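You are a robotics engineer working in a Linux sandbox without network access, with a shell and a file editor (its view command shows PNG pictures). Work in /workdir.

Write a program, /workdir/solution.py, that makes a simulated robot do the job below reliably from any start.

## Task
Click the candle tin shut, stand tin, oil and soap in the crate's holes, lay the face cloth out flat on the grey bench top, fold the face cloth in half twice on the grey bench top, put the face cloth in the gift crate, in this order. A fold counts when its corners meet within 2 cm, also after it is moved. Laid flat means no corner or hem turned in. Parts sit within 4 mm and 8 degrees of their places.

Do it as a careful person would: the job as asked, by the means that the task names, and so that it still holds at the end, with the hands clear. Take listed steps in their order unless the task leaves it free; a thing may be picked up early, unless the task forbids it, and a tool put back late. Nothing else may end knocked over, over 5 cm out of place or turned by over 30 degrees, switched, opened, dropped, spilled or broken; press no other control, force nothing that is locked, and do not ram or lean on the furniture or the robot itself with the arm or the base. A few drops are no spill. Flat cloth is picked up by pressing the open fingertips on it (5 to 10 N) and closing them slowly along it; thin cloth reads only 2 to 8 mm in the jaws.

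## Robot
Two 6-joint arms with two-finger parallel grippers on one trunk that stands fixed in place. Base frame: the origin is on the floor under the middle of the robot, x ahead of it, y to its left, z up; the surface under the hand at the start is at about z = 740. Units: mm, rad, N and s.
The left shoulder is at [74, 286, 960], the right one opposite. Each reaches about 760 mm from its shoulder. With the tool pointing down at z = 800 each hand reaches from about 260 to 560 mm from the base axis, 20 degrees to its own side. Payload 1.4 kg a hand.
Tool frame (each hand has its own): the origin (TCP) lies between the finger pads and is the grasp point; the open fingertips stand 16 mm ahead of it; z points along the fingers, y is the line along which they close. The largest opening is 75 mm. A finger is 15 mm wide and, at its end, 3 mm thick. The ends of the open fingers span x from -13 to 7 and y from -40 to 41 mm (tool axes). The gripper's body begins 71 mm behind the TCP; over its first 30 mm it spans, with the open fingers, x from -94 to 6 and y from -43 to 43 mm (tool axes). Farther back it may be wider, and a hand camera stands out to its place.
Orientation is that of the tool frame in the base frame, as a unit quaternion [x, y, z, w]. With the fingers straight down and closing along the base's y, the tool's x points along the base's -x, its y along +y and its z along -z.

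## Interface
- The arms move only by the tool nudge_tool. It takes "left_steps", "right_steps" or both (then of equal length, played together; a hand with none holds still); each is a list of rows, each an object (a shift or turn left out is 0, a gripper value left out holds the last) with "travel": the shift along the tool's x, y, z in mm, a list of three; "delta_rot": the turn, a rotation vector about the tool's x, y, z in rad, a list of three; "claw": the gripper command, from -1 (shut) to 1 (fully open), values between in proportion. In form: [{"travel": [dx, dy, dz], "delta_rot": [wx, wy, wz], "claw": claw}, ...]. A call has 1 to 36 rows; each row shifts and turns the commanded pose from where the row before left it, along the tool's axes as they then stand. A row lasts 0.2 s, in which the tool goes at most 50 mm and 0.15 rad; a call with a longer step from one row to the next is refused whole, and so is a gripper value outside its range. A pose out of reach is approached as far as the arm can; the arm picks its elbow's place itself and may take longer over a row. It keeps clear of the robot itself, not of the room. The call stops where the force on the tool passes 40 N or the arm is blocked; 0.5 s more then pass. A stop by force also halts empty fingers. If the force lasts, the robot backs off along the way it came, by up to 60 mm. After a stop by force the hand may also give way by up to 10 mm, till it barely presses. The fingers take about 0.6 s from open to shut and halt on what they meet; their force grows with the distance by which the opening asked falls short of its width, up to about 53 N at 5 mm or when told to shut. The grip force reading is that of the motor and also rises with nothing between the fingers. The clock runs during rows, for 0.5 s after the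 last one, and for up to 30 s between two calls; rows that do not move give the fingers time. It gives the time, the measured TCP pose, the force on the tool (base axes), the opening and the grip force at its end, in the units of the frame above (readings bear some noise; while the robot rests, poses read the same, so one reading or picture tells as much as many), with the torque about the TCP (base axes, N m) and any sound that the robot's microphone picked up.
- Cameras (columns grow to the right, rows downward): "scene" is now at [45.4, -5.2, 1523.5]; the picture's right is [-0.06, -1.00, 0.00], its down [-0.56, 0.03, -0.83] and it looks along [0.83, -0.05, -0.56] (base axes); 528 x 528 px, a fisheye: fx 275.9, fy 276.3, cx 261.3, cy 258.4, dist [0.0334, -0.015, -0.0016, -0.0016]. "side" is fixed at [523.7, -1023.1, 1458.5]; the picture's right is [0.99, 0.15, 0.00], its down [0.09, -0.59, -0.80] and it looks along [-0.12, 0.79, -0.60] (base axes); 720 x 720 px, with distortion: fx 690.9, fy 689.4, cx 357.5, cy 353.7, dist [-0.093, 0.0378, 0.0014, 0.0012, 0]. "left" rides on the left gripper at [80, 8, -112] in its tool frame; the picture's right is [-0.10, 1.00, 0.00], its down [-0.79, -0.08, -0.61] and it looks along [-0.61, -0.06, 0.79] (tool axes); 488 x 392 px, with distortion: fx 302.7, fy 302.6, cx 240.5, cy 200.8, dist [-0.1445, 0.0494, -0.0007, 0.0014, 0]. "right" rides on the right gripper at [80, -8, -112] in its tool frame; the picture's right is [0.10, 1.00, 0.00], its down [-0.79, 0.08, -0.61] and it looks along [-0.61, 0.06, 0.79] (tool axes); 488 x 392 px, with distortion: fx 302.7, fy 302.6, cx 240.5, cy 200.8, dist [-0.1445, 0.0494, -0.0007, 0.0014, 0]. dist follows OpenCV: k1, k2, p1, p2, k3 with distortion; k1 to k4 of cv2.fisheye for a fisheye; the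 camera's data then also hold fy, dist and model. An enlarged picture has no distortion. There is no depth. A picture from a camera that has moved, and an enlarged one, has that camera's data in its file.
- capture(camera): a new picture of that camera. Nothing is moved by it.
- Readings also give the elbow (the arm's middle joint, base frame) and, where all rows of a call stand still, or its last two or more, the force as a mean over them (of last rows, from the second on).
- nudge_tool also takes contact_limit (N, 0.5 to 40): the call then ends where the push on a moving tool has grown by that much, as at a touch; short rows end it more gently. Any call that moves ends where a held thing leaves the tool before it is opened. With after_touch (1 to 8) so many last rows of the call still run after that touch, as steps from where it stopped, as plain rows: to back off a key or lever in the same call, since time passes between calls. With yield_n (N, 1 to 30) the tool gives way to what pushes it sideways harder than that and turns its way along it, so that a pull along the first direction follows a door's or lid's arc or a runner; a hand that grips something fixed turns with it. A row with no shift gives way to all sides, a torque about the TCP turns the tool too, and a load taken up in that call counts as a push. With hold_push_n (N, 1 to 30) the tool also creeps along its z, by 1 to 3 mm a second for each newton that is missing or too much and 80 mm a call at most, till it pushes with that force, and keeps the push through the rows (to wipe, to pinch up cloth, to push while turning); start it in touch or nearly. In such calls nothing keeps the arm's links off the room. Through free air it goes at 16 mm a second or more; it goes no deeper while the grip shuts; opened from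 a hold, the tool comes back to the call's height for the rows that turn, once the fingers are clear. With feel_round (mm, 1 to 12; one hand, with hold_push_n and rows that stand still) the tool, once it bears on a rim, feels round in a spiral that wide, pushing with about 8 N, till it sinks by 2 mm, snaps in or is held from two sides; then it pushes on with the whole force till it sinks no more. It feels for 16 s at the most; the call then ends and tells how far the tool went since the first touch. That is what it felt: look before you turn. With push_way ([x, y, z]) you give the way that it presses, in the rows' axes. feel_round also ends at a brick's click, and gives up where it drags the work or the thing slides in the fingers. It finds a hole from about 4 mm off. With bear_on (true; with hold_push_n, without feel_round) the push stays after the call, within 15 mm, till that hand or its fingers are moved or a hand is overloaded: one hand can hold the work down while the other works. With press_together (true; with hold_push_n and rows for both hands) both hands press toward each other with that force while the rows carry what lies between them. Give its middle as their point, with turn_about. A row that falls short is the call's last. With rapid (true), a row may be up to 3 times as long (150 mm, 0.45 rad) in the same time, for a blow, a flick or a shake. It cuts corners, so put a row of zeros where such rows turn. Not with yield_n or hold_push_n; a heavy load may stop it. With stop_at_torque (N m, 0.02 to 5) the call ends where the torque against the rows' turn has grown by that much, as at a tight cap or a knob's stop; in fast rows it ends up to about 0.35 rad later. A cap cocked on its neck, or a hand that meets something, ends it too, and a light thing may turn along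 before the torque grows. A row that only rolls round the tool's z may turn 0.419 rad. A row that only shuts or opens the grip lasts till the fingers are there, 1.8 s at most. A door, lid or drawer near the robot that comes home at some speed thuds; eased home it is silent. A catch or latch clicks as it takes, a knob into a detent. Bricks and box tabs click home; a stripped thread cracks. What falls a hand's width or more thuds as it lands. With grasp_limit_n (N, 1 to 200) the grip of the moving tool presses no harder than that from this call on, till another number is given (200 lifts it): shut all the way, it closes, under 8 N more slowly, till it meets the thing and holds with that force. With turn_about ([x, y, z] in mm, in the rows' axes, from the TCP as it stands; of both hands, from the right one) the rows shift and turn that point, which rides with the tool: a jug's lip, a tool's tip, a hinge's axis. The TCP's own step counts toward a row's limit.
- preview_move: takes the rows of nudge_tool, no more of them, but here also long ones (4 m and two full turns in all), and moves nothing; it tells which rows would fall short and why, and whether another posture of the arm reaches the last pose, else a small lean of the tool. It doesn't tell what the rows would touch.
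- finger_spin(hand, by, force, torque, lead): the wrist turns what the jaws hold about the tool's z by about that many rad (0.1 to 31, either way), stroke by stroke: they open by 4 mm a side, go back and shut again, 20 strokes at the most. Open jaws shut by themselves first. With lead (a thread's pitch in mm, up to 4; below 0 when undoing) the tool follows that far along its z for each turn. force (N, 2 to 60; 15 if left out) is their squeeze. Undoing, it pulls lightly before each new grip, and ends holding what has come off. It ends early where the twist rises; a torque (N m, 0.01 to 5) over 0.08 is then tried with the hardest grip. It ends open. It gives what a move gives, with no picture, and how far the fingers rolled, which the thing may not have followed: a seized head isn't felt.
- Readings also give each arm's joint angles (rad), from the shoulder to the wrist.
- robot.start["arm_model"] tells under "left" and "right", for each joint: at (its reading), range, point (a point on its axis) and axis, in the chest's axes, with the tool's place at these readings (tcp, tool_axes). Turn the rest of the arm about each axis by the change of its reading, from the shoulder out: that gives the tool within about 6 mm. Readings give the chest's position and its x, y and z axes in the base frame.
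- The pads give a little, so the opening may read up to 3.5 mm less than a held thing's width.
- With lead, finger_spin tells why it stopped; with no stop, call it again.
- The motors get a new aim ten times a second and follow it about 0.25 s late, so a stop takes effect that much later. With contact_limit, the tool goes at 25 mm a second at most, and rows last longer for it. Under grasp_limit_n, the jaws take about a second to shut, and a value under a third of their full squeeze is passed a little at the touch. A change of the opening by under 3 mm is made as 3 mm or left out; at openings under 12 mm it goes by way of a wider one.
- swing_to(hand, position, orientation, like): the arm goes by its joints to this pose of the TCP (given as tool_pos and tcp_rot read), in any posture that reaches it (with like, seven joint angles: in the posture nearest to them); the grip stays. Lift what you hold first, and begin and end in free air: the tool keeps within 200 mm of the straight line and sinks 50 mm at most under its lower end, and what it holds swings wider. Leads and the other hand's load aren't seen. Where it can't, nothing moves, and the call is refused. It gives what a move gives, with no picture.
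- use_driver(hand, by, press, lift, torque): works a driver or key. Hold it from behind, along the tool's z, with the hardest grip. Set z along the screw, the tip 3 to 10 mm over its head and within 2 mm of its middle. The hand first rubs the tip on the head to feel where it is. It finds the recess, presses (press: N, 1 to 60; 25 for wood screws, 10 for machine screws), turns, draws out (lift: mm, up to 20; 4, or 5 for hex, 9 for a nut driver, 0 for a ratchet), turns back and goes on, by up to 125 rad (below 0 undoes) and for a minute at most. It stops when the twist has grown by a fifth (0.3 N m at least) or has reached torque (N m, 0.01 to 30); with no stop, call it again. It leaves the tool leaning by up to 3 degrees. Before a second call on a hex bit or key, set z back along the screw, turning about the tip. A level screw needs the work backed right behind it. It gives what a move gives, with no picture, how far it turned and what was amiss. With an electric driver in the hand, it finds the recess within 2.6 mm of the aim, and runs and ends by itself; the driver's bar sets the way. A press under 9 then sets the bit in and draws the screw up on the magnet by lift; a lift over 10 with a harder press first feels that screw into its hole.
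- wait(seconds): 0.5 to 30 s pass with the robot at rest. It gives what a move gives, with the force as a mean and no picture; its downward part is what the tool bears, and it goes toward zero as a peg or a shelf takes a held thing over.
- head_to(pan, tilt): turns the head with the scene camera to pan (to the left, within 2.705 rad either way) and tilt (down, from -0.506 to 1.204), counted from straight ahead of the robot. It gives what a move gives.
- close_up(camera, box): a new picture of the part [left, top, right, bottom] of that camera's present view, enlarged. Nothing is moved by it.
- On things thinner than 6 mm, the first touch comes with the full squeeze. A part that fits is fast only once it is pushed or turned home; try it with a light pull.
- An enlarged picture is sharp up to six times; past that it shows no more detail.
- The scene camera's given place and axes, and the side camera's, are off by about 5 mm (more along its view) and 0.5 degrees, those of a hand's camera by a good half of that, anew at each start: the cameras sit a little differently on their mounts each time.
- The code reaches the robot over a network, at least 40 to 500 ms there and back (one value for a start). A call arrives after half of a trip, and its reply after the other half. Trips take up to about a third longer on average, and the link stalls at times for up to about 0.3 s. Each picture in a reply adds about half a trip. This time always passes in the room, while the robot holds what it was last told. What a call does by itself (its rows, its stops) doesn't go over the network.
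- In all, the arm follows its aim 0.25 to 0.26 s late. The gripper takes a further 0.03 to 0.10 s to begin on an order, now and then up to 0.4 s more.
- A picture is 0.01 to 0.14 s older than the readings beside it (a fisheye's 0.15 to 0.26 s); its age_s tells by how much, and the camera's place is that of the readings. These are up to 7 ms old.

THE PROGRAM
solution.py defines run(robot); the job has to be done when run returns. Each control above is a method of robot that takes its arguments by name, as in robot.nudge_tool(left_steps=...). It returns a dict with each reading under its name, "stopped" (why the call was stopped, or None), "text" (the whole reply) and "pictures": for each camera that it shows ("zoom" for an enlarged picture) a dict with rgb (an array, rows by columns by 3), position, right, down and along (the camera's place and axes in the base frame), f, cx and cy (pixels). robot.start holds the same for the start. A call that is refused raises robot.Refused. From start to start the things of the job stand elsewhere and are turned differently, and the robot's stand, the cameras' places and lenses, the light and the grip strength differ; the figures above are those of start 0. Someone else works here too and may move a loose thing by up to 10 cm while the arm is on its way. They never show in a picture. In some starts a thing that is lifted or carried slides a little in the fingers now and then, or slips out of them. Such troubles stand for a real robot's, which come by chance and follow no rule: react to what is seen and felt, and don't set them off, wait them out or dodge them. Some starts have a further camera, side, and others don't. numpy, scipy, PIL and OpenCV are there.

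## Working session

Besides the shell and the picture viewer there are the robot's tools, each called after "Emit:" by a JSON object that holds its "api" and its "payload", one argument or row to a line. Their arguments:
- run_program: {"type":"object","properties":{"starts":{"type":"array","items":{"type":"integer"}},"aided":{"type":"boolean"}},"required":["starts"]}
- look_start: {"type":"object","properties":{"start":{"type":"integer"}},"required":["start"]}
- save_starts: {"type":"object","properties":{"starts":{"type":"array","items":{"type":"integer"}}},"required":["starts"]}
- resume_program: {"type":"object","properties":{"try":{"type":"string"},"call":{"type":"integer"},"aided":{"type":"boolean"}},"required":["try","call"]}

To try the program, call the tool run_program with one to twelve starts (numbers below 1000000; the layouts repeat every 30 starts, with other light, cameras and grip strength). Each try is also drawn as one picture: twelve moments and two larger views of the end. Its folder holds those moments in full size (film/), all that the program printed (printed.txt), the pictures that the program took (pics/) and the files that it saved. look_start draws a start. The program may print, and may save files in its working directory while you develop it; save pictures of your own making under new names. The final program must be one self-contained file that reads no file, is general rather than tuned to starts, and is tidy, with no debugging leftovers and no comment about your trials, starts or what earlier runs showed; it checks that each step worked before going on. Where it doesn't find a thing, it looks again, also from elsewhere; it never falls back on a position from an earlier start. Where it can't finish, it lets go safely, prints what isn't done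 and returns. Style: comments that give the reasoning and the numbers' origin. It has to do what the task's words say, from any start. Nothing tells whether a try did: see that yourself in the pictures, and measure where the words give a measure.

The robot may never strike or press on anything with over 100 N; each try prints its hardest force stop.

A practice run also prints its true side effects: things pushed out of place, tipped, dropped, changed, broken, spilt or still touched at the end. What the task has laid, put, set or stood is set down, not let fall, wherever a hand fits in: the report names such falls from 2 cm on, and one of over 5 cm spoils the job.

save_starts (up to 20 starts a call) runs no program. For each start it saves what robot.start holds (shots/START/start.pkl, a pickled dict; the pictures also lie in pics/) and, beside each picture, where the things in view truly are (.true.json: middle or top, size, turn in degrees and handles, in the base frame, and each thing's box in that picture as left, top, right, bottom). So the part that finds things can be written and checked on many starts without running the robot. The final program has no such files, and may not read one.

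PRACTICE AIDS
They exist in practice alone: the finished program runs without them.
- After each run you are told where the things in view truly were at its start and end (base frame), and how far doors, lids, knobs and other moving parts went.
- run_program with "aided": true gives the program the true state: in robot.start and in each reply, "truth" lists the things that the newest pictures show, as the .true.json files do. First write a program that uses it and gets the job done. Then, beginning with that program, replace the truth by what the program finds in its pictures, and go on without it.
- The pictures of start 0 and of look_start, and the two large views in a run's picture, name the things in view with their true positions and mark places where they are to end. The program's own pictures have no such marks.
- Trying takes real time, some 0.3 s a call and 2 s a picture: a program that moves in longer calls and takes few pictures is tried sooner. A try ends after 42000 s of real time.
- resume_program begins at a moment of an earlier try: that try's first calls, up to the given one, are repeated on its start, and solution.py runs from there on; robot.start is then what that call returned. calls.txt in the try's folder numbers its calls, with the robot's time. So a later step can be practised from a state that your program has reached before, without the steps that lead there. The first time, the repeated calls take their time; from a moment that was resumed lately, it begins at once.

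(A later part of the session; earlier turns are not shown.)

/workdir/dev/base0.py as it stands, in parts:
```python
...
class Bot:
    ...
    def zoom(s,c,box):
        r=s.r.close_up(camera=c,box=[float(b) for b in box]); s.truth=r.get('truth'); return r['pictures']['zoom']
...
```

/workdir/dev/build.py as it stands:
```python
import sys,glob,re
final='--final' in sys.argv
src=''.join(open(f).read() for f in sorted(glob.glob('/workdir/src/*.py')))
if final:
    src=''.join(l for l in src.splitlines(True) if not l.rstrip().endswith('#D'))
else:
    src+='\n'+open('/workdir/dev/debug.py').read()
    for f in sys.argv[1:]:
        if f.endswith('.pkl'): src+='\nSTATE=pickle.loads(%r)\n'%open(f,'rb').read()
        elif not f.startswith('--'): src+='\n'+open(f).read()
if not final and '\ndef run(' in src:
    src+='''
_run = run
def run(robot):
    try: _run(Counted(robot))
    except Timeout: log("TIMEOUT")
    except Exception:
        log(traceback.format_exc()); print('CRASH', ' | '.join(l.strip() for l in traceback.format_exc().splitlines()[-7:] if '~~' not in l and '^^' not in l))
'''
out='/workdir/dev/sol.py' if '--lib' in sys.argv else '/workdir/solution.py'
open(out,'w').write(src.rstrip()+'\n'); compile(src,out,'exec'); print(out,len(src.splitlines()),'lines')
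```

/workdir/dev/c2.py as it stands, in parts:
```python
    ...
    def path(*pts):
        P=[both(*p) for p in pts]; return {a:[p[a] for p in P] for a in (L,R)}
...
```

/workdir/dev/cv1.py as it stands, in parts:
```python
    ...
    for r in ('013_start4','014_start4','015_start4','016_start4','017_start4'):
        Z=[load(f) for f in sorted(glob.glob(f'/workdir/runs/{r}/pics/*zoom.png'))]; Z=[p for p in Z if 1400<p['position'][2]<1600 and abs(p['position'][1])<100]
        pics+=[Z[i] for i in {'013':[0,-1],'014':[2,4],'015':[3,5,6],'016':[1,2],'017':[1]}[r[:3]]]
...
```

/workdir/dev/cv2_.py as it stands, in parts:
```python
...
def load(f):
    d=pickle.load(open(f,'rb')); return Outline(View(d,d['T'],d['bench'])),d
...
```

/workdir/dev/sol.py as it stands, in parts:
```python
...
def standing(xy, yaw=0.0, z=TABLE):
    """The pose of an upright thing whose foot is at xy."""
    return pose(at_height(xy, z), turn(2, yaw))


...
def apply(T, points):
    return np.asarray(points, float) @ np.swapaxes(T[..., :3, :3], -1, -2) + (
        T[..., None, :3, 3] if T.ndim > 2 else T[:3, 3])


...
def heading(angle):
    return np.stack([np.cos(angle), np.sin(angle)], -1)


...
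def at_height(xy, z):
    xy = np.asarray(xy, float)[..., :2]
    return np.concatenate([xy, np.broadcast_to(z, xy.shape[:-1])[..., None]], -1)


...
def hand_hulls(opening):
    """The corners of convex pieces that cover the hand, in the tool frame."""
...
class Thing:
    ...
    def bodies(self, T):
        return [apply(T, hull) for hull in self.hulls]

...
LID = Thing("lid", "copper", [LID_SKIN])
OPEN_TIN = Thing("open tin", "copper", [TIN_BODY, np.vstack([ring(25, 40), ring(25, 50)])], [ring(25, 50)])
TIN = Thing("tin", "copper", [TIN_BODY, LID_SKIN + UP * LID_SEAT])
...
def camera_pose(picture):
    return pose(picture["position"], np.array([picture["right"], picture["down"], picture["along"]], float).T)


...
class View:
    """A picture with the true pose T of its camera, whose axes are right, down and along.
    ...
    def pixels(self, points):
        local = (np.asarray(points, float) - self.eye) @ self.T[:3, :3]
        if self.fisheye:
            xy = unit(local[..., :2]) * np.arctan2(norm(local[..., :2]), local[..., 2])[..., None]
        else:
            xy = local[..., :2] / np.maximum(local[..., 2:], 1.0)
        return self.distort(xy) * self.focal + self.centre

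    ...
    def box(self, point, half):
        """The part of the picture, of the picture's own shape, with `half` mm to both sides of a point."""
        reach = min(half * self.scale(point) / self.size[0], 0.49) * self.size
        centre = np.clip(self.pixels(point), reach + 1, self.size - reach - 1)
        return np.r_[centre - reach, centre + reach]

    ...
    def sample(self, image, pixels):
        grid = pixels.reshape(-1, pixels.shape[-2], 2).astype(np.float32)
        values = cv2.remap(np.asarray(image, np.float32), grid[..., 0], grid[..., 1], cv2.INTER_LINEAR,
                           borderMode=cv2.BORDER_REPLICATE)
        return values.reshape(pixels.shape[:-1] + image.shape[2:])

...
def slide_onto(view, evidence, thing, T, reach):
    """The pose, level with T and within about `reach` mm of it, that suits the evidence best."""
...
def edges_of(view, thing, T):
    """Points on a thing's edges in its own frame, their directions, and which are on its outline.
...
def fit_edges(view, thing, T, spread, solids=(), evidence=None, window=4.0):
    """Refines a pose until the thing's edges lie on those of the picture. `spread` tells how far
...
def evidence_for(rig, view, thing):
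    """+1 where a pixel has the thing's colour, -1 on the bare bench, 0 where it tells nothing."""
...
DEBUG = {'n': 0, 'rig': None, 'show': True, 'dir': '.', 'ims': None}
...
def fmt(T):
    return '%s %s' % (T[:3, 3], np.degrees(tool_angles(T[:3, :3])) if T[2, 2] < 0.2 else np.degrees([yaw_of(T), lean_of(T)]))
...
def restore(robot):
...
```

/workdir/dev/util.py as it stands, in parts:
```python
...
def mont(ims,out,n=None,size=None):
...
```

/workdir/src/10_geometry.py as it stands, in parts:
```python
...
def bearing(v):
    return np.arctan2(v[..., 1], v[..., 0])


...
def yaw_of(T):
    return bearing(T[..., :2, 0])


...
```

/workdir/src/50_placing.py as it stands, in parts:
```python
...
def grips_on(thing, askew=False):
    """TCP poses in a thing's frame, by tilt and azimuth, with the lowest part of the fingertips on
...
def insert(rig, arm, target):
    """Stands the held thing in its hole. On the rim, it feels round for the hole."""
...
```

View /workdir/dev/m1.png

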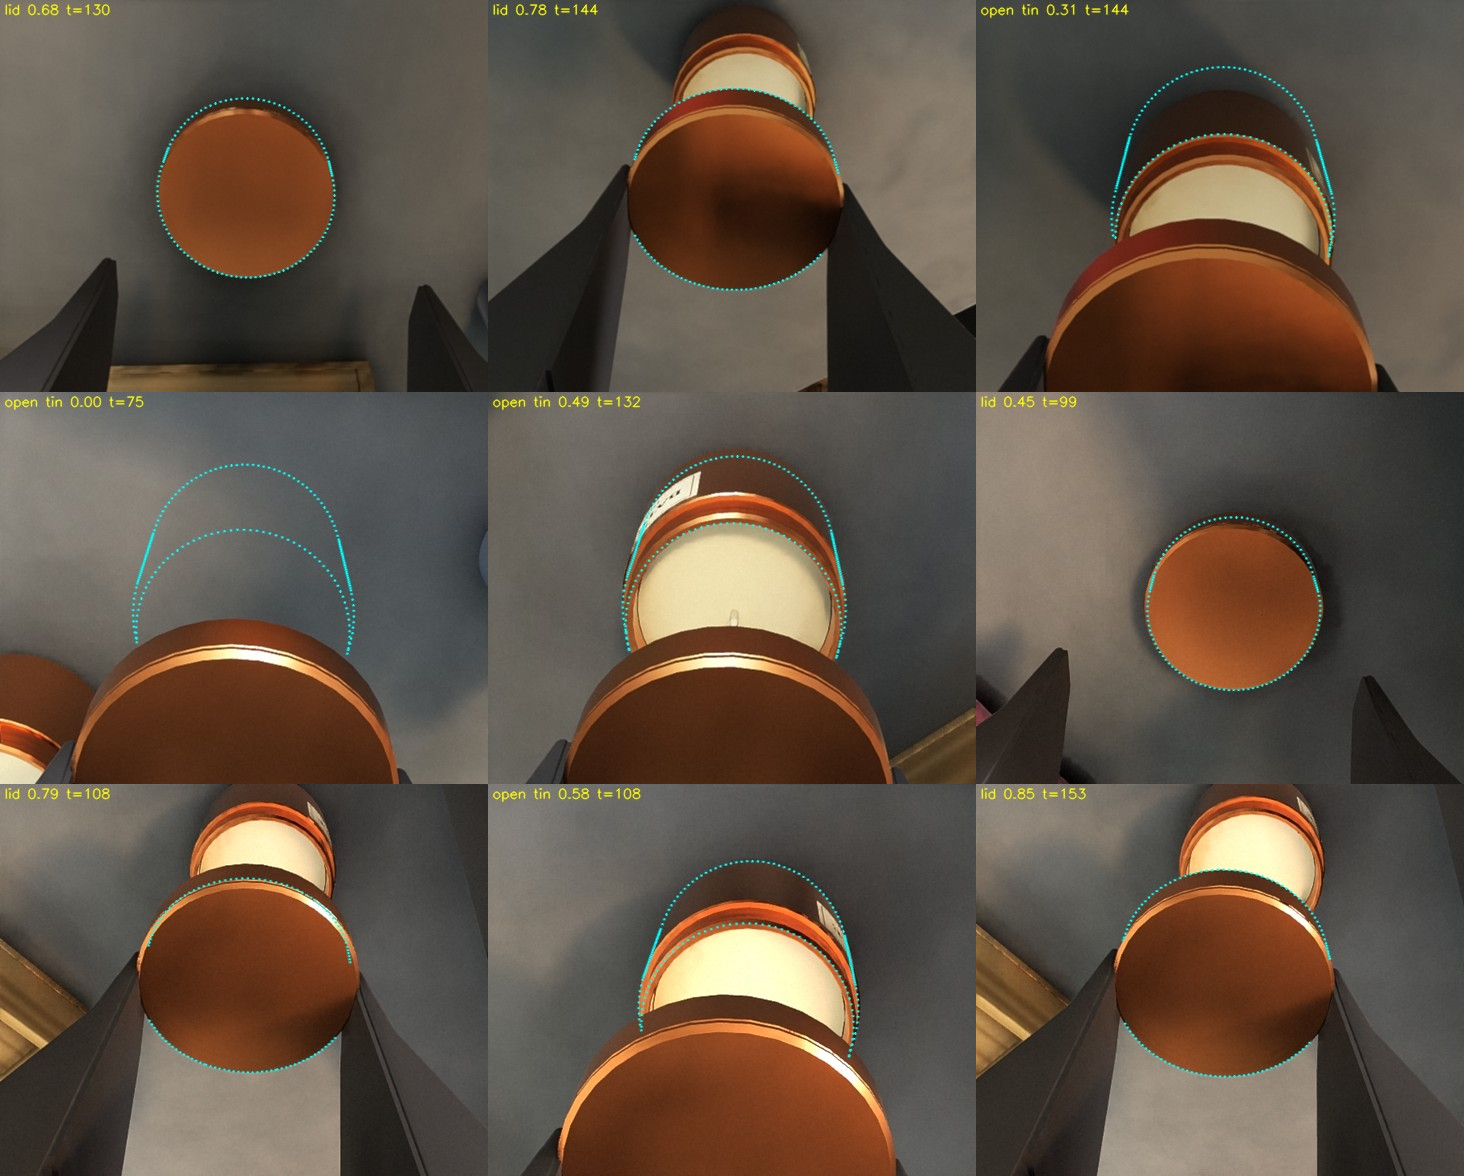

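```bash
cd /workdir && ls runs/028_start28/pics | tr '\n' ' ' | cut -c1-1800; echo; sed -n 45,75p runs/028_start28/calls.txt | cut -c1-150; cat dev/util.py; cat runs/028_start28/pics/*zoom*.json | head -c 900
```

```text
000_left.json 000_left.png 000_right.json 000_right.png 000_scene.json 000_scene.png 000_side.json 000_side.png 006_scene.json 006_scene.png 007_scene.json 007_scene.png 008_zoom.json 008_zoom.png 011_left.json 011_left.png 012_zoom.json 012_zoom.png 014_left.json 014_left.png 015_zoom.json 015_zoom.png 017_left.json 017_left.png 019_zoom.json 019_zoom.png 021_left.json 021_left.png 022_zoom.json 022_zoom.png 024_left.json 024_left.png 026_zoom.json 026_zoom.png 030_right.json 030_right.png 031_zoom.json 031_zoom.png 034_right.json 034_right.png 035_zoom.json 035_zoom.png 037_right.json 037_right.png 038_zoom.json 038_zoom.png 041_right.json 041_right.png 042_zoom.json 042_zoom.png 044_right.json 044_right.png 045_zoom.json 045_zoom.png 048_scene.json 048_scene.png 050_zoom.json 050_zoom.png 051_scene.json 051_scene.png 052_zoom.json 052_zoom.png 053_zoom.json 053_zoom.png 054_zoom.json 054_zoom.png 055_zoom.json 055_zoom.png 058_zoom.json 058_zoom.png 059_scene.json 059_scene.png 061_scene.json 061_scene.png 062_zoom.json 062_zoom.png 078_zoom.json 078_zoom.png 079_scene.json 079_scene.png 080_zoom.json 080_zoom.png 083_zoom.json 083_zoom.png 091_zoom.json 091_zoom.png 092_zoom.json 092_zoom.png 105_zoom.json 105_zoom.png 114_zoom.json 114_zoom.png 115_scene.json 115_scene.png 116_zoom.json 116_zoom.png 118_zoom.json 118_zoom.png 126_zoom.json 126_zoom.png 127_zoom.json 127_zoom.png 139_zoom.json 139_zoom.png 149_zoom.json 149_zoom.png 150_scene.json 150_scene.png 151_zoom.json 151_zoom.png 152_zoom.json 152_zoom.png 154_right.json 154_right.png 155_zoom.json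 155_zoom.png 157_right.json 157_right.png 160_left.json 160_left.png 161_zoom.json 161_zoom.png 163_right.json 163_right.png 165_right.json 165_right.png 166_zoom.json 166_zoom.png 167_zoom.json 167_zoom.png 170_l

45 50.4 s close_up
46 50.6 s close_up
47 51.1 s close_up
48 52.4 s wait
49 53.4 s wait
50 53.5 s close_up
51 54.0 s capture
52 55.3 s wait
53 55.4 s capture
54 55.5 s close_up
55 63.4 s nudge_tool
56 65.0 s nudge_tool
57 69.3 s nudge_tool
58 70.9 s nudge_tool
59 78.7 s nudge_tool
60 86.5 s nudge_tool
61 87.2 s nudge_tool
62 90.4 s nudge_tool
63 92.4 s nudge_tool
64 93.5 s wait
65 93.5 s close_up
66 94.0 s capture
67 94.4 s close_up
68 99.4 s nudge_tool
69 99.5 s close_up
70 100.6 s nudge_tool
71 102.1 s nudge_tool
72 102.9 s nudge_tool
73 104.9 s nudge_tool
74 106.4 s nudge_tool
75 108.2 s nudge_tool
import numpy as np, cv2
from PIL import Image
def mont(ims,out,n=None,size=None):
    if size: ims=[cv2.resize(i,(size,int(size*i.shape[0]/i.shape[1])),interpolation=cv2.INTER_AREA) for i in ims]
    n=n or int(np.ceil(np.sqrt(len(ims))))
    h=max(i.shape[0] for i in ims); w=max(i.shape[1] for i in ims)
    M=np.zeros((h*int(np.ceil(len(ims)/n)),w*n,3),np.uint8)
    for i,im in enumerate(ims):
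        if im.ndim==2: im=np.dstack([im]*3)
        M[i//n*h:i//n*h+im.shape[0],i%n*w:i%n*w+im.shape[1]]=im
    Image.fromarray(M).save(out)
{"position": [24.6, -10.8, 1489.7], "right": [-0.1509, -0.9885, 0.0], "down": [-0.8328, 0.1271, -0.5388], "along": [0.5326, -0.0813, -0.8424], "f": 1096.4, "cx": -21.5, "cy": 299.7, "age_s": 0.203}{"position": [411.9, 287.9, 1097.3], "right": [0.9168, -0.1626, 0.3647], "down": [-0.3933, -0.2097, 0.8952], "along": [-0.0691, -0.9641, -0.2562], "f": 709.8, "cx": 192.7, "cy": 431.0, "age_s": 0.031}{"position": [310.6, 154.3, 1051.7], "right": [0.8484, 0.4773, 0.2291], "down": [-0.0854, -0.3039, 0.9489], "along": [0.5224, -0.8246, -0.217], "f": 585.1, "cx": 407.3, "cy": 371.9, "age_s": 0.018}{"position": [369.4, 125.0, 1094.8], "right": [0.8714, 0.4131, -0.2644], "down": [0.3641, -0.1838, 0.913], "along": [0.3286, -0.8919, -0.3106], "f": 567.3, "cx": 230.7, "cy": 404.7, "age_s": 0.041}{"position": [177.1, -14.1, 1156.7], "right": [0.6028, 0.7624, -0.2356], "down": [0.4361, -0.0675, 0.8974], "
```

```bash
cd /workdir && python3 - <<'E'
import sys,glob; sys.path.insert(0,'dev')
from util import *
F=['runs/028_start28/pics/%s_zoom.png'%n for n in ('092','139','149','155','161','166')]
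ims=[cv2.resize(cv2.imread(f)[...,::-1],None,fx=1.05,fy=1.05,interpolation=cv2.INTER_CUBIC) for f in F]
mont(ims,'dev/m1.png',3)
E
```

```text
(no output)
```

View /workdir/dev/m1.png

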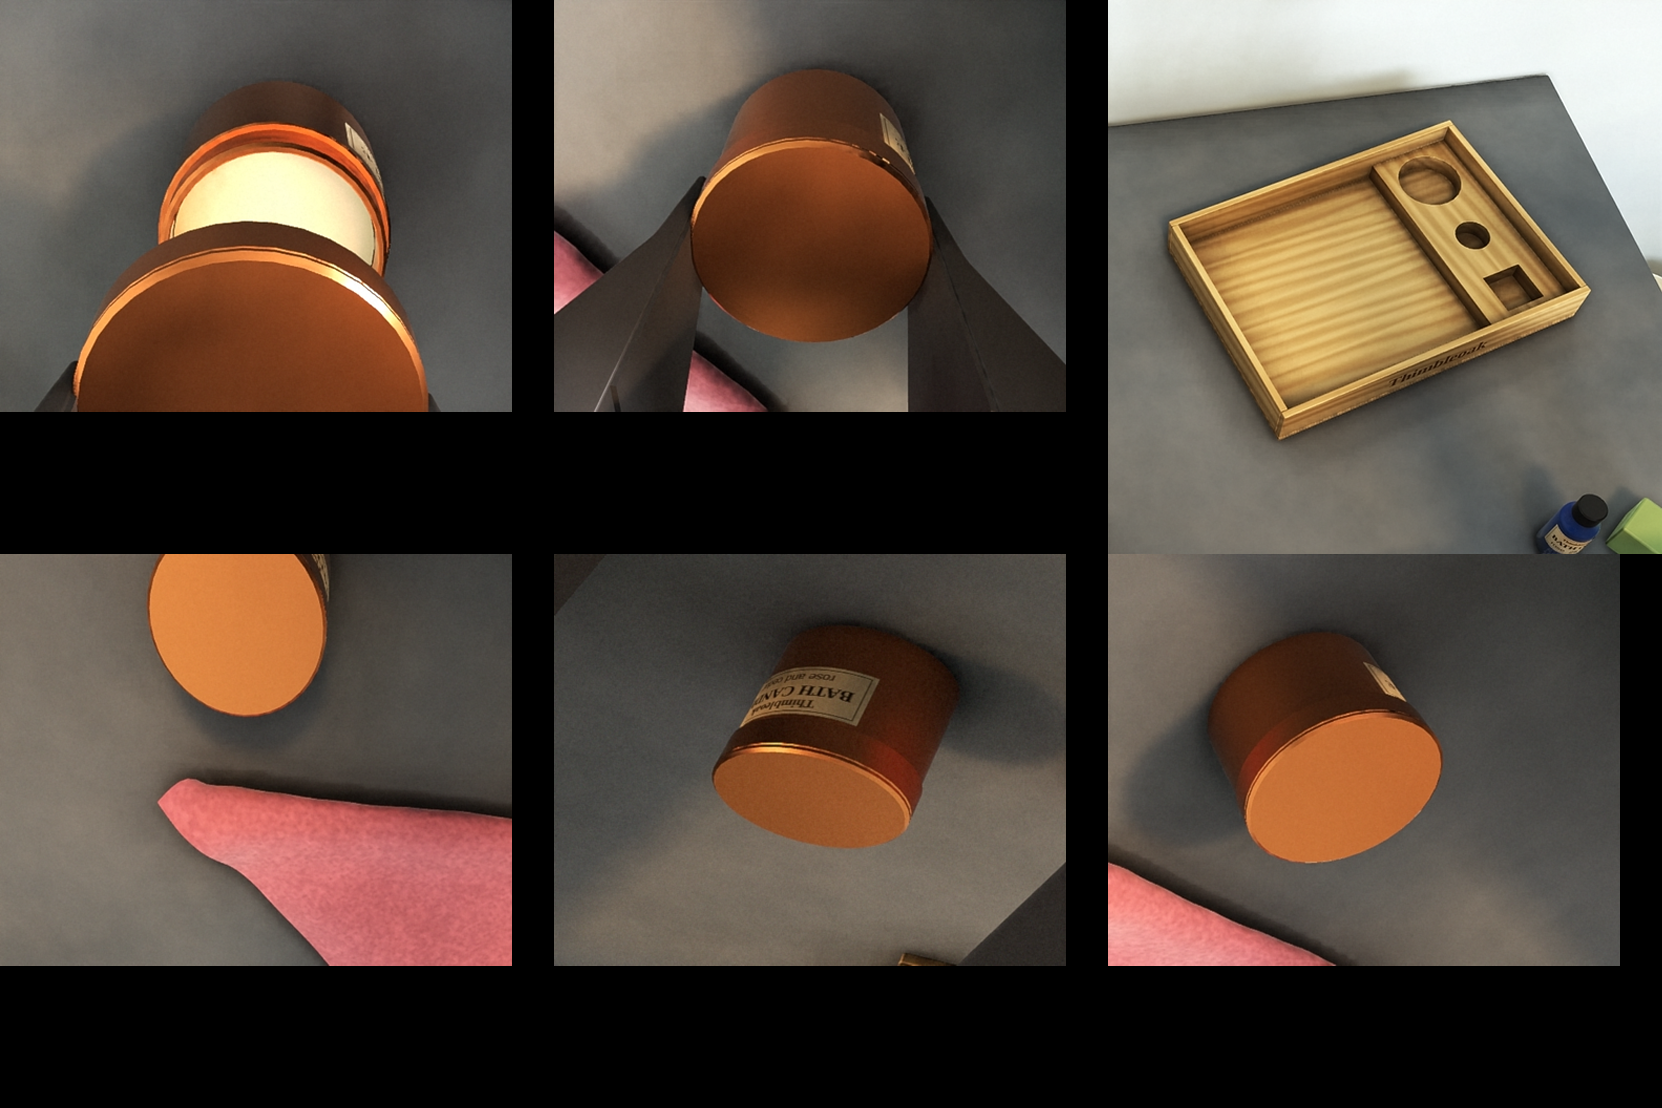

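```bash
cd /workdir && python3 dev/build.py --lib >/dev/null && cat > dev/h0.py <<'E'
# offline views from a run's pictures
import sys,glob,json,pickle; sys.path.insert(0,'/workdir/dev')
import sol; from sol import *; from util import mont
def rig_of(run,tag='cal'):
    sol.STATE=pickle.load(open(f'/workdir/runs/{run}/state_{tag}.pkl','rb'))
    class R: start={}
    rig=restore(R()); sol.DEBUG['rig']=None; sol.DEBUG['ims']=[]; return rig
def pic_of(run,n):
    f=glob.glob(f'/workdir/runs/{run}/pics/{n:03d}_*.png')[0]; p=json.load(open(f[:-3]+'json')); p['rgb']=cv2.imread(f)[...,::-1].copy(); return p
def hview(rig,run,n,arm,opening=75):
    p=pic_of(run,n); arm=rig.arms[arm]; arm.read=camera_pose(p)@inv(arm.given_mount); arm.opening=opening
    return View(p,arm.T@arm.mount,rig.bench,[apply(arm.T,h) for h in hand_hulls(opening)])
def over(v,pts,k=2,box=None):
    im=cv2.resize(v.rgb.astype(np.uint8),None,fx=k,fy=k,interpolation=cv2.INTER_CUBIC)
    for p in v.pixels(pts).reshape(-1,2): cv2.circle(im,tuple(int(x) for x in ((p+.5)*k-.5)*8),6,(0,255,255),-1,cv2.LINE_AA,3)
    return im if box is None else im[box[1]*k:box[3]*k,box[0]*k:box[2]*k]
E
python3 - <<'E'
import sys; sys.path.insert(0,'/workdir/dev')
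from h0 import *
for r in ('028_start0','028_start3','028_start28'):
    print(r,[int(f.split('/')[-1][:3]) for f in sorted(glob.glob(f'runs/{r}/pics/*zoom.png')) if cv2.imread(f).shape[0]==392][10:])
run='028_start28'; rig=rig_of(run); ims=[]
def radial(v,T,z_of,rs,ang):
    out=[]
    for r,z in zip(rs,z_of):
        P=apply(T,at_height(r*heading(ang),z)); out.append(v.sample(v.rgb,v.pixels(P)[None])[0].mean(0))
    return np.array(out)
FREE=np.array([15,15,5,0.02,0.02,0])
for n,th,xy,op in ((161,TIN,(251,-9),75),(166,TIN,(251,-9),75),(83,LID,(228,8),75),(118,LID,(231,4),75)):
    v=hview(rig,run,n,0 if n==161 else 1,op); ev=evidence_for(rig,v,th)
    T,s=slide_onto(v,ev,th,standing(xy),25); f=fit_edges(v,th,T,FREE,(),ev,8); print(n,s,f.share,fmt(f.T))
    c=v.pixels(apply(f.T,th.middle)).astype(int); box=(max(c[0]-125,0),max(c[1]-125,0),c[0]+125,c[1]+125)
    ims.append(over(v,apply(f.T,edges_of(v,th,f.T)[0][::2]),3,box))
mont(ims,'dev/m1.png',2)
E
```

```text
028_start0 [82, 91, 92, 96, 108, 117, 118, 122, 134, 142, 143, 147, 159, 167, 168, 171, 183, 191, 192, 195]
028_start3 [61, 70, 71, 75, 89, 98, 99, 103, 115, 123, 124, 138, 151, 154, 158, 161, 164, 172, 175, 204, 207]
028_start28 [83, 91, 92, 105, 118, 126, 127, 139, 155, 161, 166, 167, 171, 172, 196, 199, 203, 206]
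161 0.7949157357215881 0.4977543006523415 [246.9  -6.1 735.9] [0.  1.4]
166 0.7838587164878845 0.5894176020616978 [248.7  -7.3 742.3] [0.  0.9]
83 1.0888417959213257 0.6987888312597038 [225.9   8.3 743.6] [0.  0.8]
118 1.106306552886963 0.7343655610636015 [231.8   1.3 743.7] [0.  0.7]
```

View /workdir/dev/m1.png

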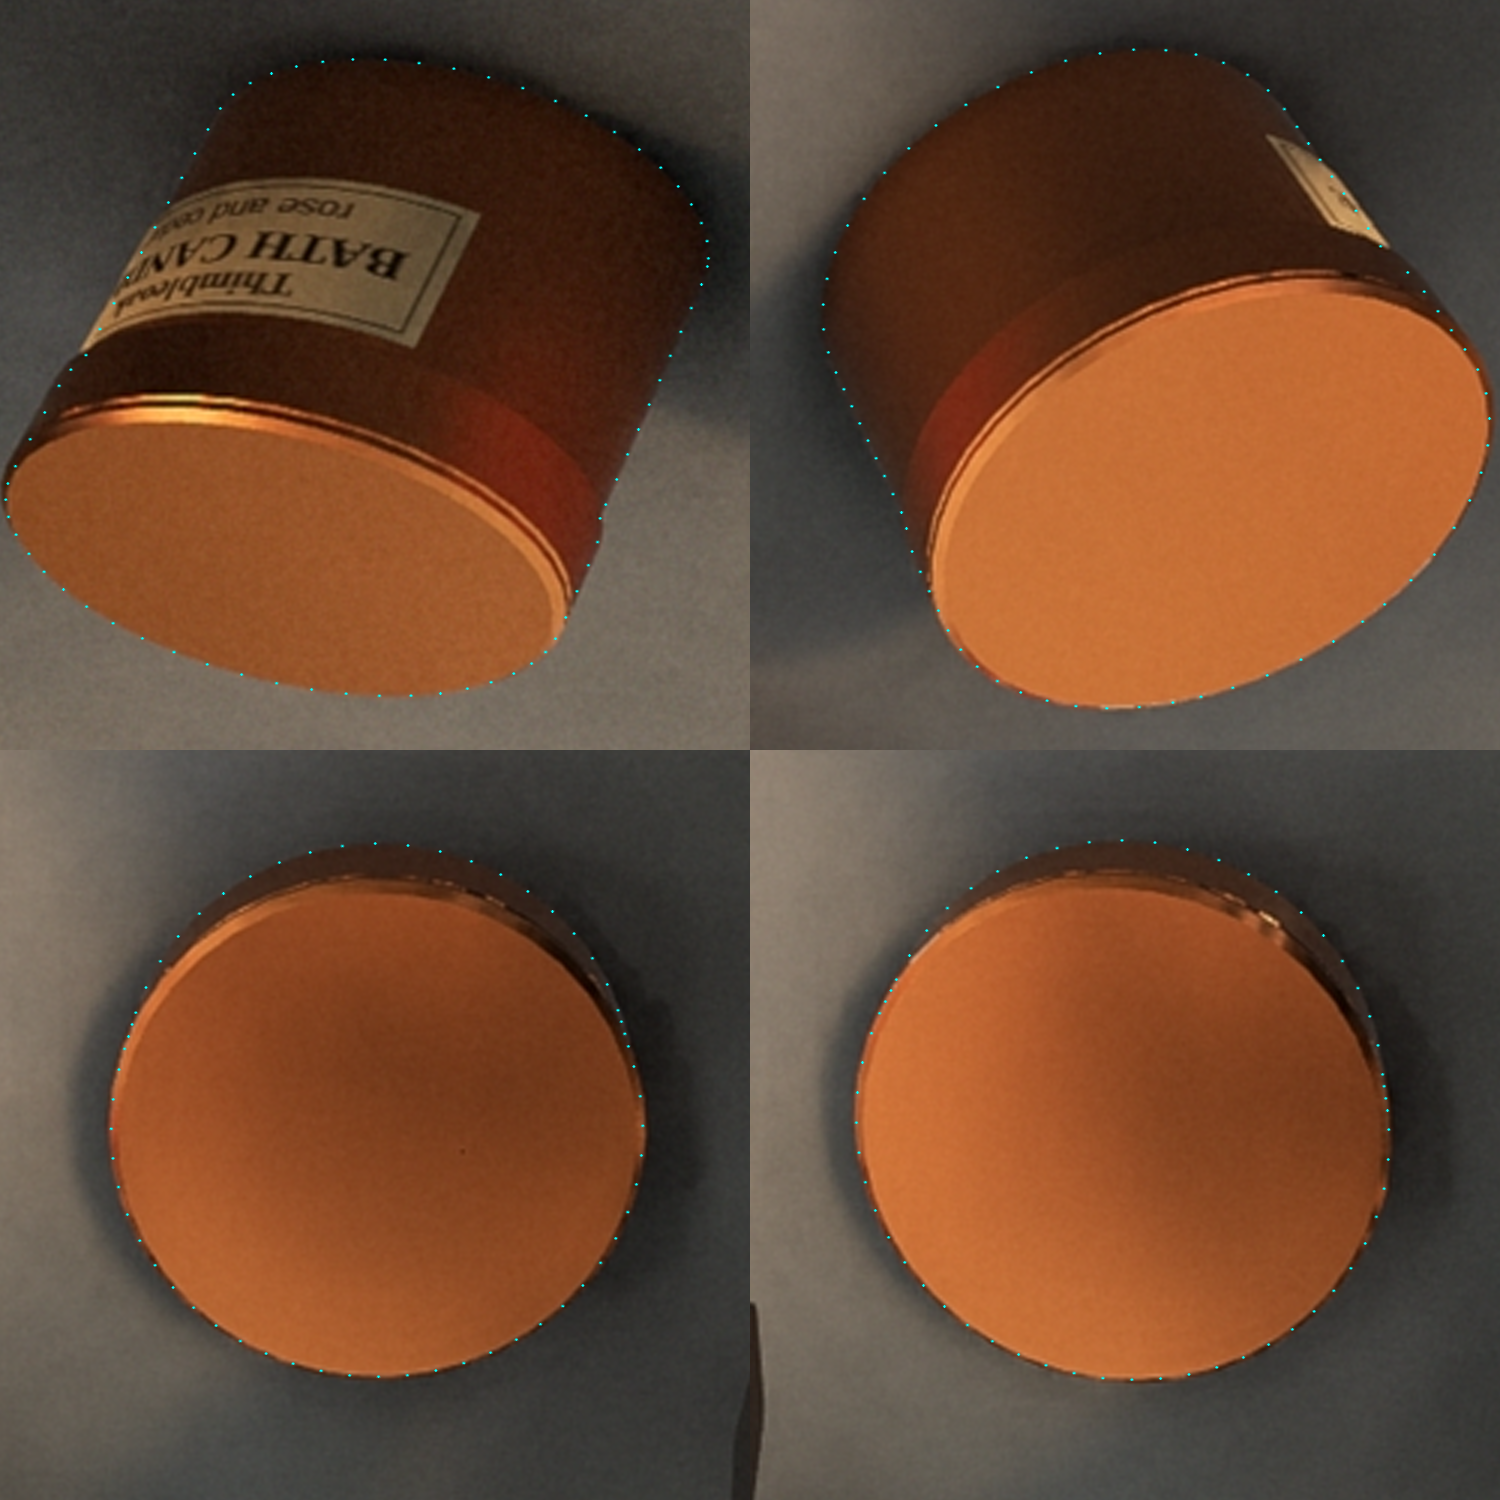

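```bash
cd /workdir && python3 - <<'E'
import sys; sys.path.insert(0,'/workdir/dev')
from h0 import *
FREE=np.array([15,15,5,0.015,0.015,0]); ims=[]
def prof(v,T,rz,spread=0.7):
    a0=bearing(v.eye-T[:3,3])-yaw_of(T); ang=a0+np.linspace(-spread,spread,30)
    return np.array([v.sample(v.rgb,v.pixels(apply(T,at_height(r*heading(ang),z)))[None])[0].mean() for r,z in rz])
def peaks(x,y,n=4):
    g=np.gradient(y,x); i=[k for k in range(1,len(g)-1) if abs(g[k])>=abs(g[k-1]) and abs(g[k])>abs(g[k+1])]; i=sorted(sorted(i,key=lambda k:-abs(g[k]))[:n]); return [(round(x[k],2),int(g[k])) for k in i]
run='028_start28'; rig=rig_of(run)
for n,th,xy,op in ((161,TIN,(251,-9),75),(166,TIN,(251,-9),75),(83,LID,(228,8),75),(118,LID,(231,4),75)):
    v=hview(rig,run,n,0 if n==161 else 1,op); ev=evidence_for(rig,v,th)
    T,s=slide_onto(v,ev,th,standing(xy),25); f=fit_edges(v,th,T,FREE,(),ev,8)
    rs=np.arange(23,31,.1); zs=np.arange(-6,0,.1)
    print(n,'r at top',peaks(rs,prof(v,f.T,[(r,th.height) for r in rs])),'z at 27.7',peaks(zs,prof(v,f.T,[(27.7,th.height+z) for z in zs])))
for run,n,xy in (('028_start28',92,(226.1,-229)),('028_start28',127,(226.1,-229)),('028_start0',92,(502.7,-86.8)),('028_start0',118,(502.7,-86.8)),('028_start3',99,(338,-404.4)),('028_start3',124,(338,-404.4))):
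    rig=rig_of(run); v=hview(rig,run,n,1,55); arm=rig.arms[1]; rig.places.pop(LID); rig.places[OPEN_TIN]=standing(xy)
    v.screens+=LID.bodies(arm.T@inv(grips_on(LID)[0,0]))
    ev=evidence_for(rig,v,OPEN_TIN); T,s=slide_onto(v,ev,OPEN_TIN,standing(xy),15); OPEN_TIN.lines=[]
    f=fit_edges(v,OPEN_TIN,T,FREE,(),ev,8); print(run,n,round(s,2),(T[:2,3]-xy),round(f.share,2),f.T[:3,3]-at_height(xy,740),np.sqrt(np.diag(f.covariance))[:3])
    rs=np.arange(18,31,.1); zs=np.arange(36,56,.1)
    print('   r at 50',peaks(rs,prof(v,f.T,[(r,50) for r in rs]),5),'z at 26.85',peaks(zs,prof(v,f.T,[(26.85,z) for z in zs]),5))
    im=over(v,apply(f.T,edges_of(v,OPEN_TIN,f.T)[0][::2]),2,(100,20,400,280)); ims.append(im)
    ims.append(cv2.resize(np.uint8((ev+1)*127)[20:280,100:400],None,fx=1,fy=1))
mont([cv2.resize(i,(390,338)) for i in ims],'dev/m1.png',4)
E
```

```text
161 r at top [(np.float64(25.6), 1), (np.float64(26.2), -3), (np.float64(27.4), 42), (np.float64(30.1), -83)] z at 27.7 [(np.float64(-4.1), -4), (np.float64(-3.2), 113), (np.float64(-2.5), -119), (np.float64(-1.6), 131)]
166 r at top [(np.float64(27.4), 8), (np.float64(28.3), 3), (np.float64(29.5), -79), (np.float64(30.2), 55)] z at 27.7 [(np.float64(-4.0), 83), (np.float64(-3.1), -53), (np.float64(-2.2), 81), (np.float64(-1.2), -3)]
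83 r at top [(np.float64(26.9), -14), (np.float64(27.6), 4), (np.float64(28.1), -60), (np.float64(28.7), -38)] z at 27.7 [(np.float64(-4.5), 2), (np.float64(-3.6), 12), (np.float64(-2.7), 4), (np.float64(-1.4), 16)]
118 r at top [(np.float64(26.2), 5), (np.float64(26.8), -48), (np.float64(27.9), -36), (np.float64(28.5), -41)] z at 27.7 [(np.float64(-4.0), 7), (np.float64(-2.9), 12), (np.float64(-1.2), 10), (np.float64(-0.6), 8)]
028_start28 92 0.68 [-3.3  2.8] 0.47 [-3.3  2.8  0.1] [0.1 0.1 0.6]
   r at 50 [(np.float64(23.7), -223), (np.float64(24.9), -126), (np.float64(25.9), 93), (np.float64(28.1), 68), (np.float64(29.2), -125)] z at 26.85 [(np.float64(40.1), 42), (np.float64(40.6), 45), (np.float64(41.0), 35), (np.float64(45.4), -23), (np.float64(53.7), -22)]
028_start28 127 0.74 [-3.2  2.4] 0.48 [-3.1  2.2  0.7] [0.1 0.1 0.4]
   r at 50 [(np.float64(23.8), -204), (np.float64(25.0), -134), (np.float64(26.0), 81), (np.float64(28.1), 57), (np.float64(29.2), -120)] z at 26.85 [(np.float64(38.9), 25), (np.float64(39.2), 22), (np.float64(40.1), 47), (np.float64(40.6), 30), (np.float64(45.0), -22)]
028_start0 92 0.55 [-3.2  2. ] 0.31 [-4.2  2.7  0.6] [0.1 0.1 0.7]
   r at 50 [(np.float64(23.7), -152), (np.float64(24.6), 45), (np.float64(25.8), -93), (np.float64(28.4), 33), (np.float64(30.1), -68)] z at 26.85 [(np.float64(38.7), 37), (np.float64(41.3), -13), (np.float64(44.8), -10), (np.float64(53.0), 25), (np.float64(53.6), 20)]
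028_start0 118 0.49 [-2.4  1.7] 0.33 [-3.4  2.3  1.4] [0.1 0.1 0.9]
   r at 50 [(np.float64(23.9), -180), (np.float64(24.8), 60), (np.float64(26.1), -104), (np.float64(28.6), 31), (np.float64(30.4), -81)] z at 26.85 [(np.float64(38.3), 44), (np.float64(40.4), -17), (np.float64(43.9), -13), (np.float64(52.4), 30), (np.float64(55.6), -8)]
028_start3 99 0.77 [-2.9 -0.2] 0.55 [-3.1 -0.2  0.7] [0.1 0.  0.4]
   r at 50 [(np.float64(23.9), -144), (np.float64(25.0), 123), (np.float64(26.0), -152), (np.float64(29.7), 64), (np.float64(30.3), -93)] z at 26.85 [(np.float64(38.1), 54), (np.float64(38.3), 53), (np.float64(40.4), -20), (np.float64(44.1), -16), (np.float64(52.6), 44)]
028_start3 124 0.81 [-2.9 -0.2] 0.57 [-3.3 -0.2  1. ] [0.1 0.  0.3]
   r at 50 [(np.float64(24.1), -127), (np.float64(25.2), 134), (np.float64(26.3), -154), (np.float64(29.8), 65), (np.float64(30.4), -89)] z at 26.85 [(np.float64(37.3), 58), (np.float64(37.5), 60), (np.float64(39.8), -21), (np.float64(52.0), 42), (np.float64(55.3), -37)]
```

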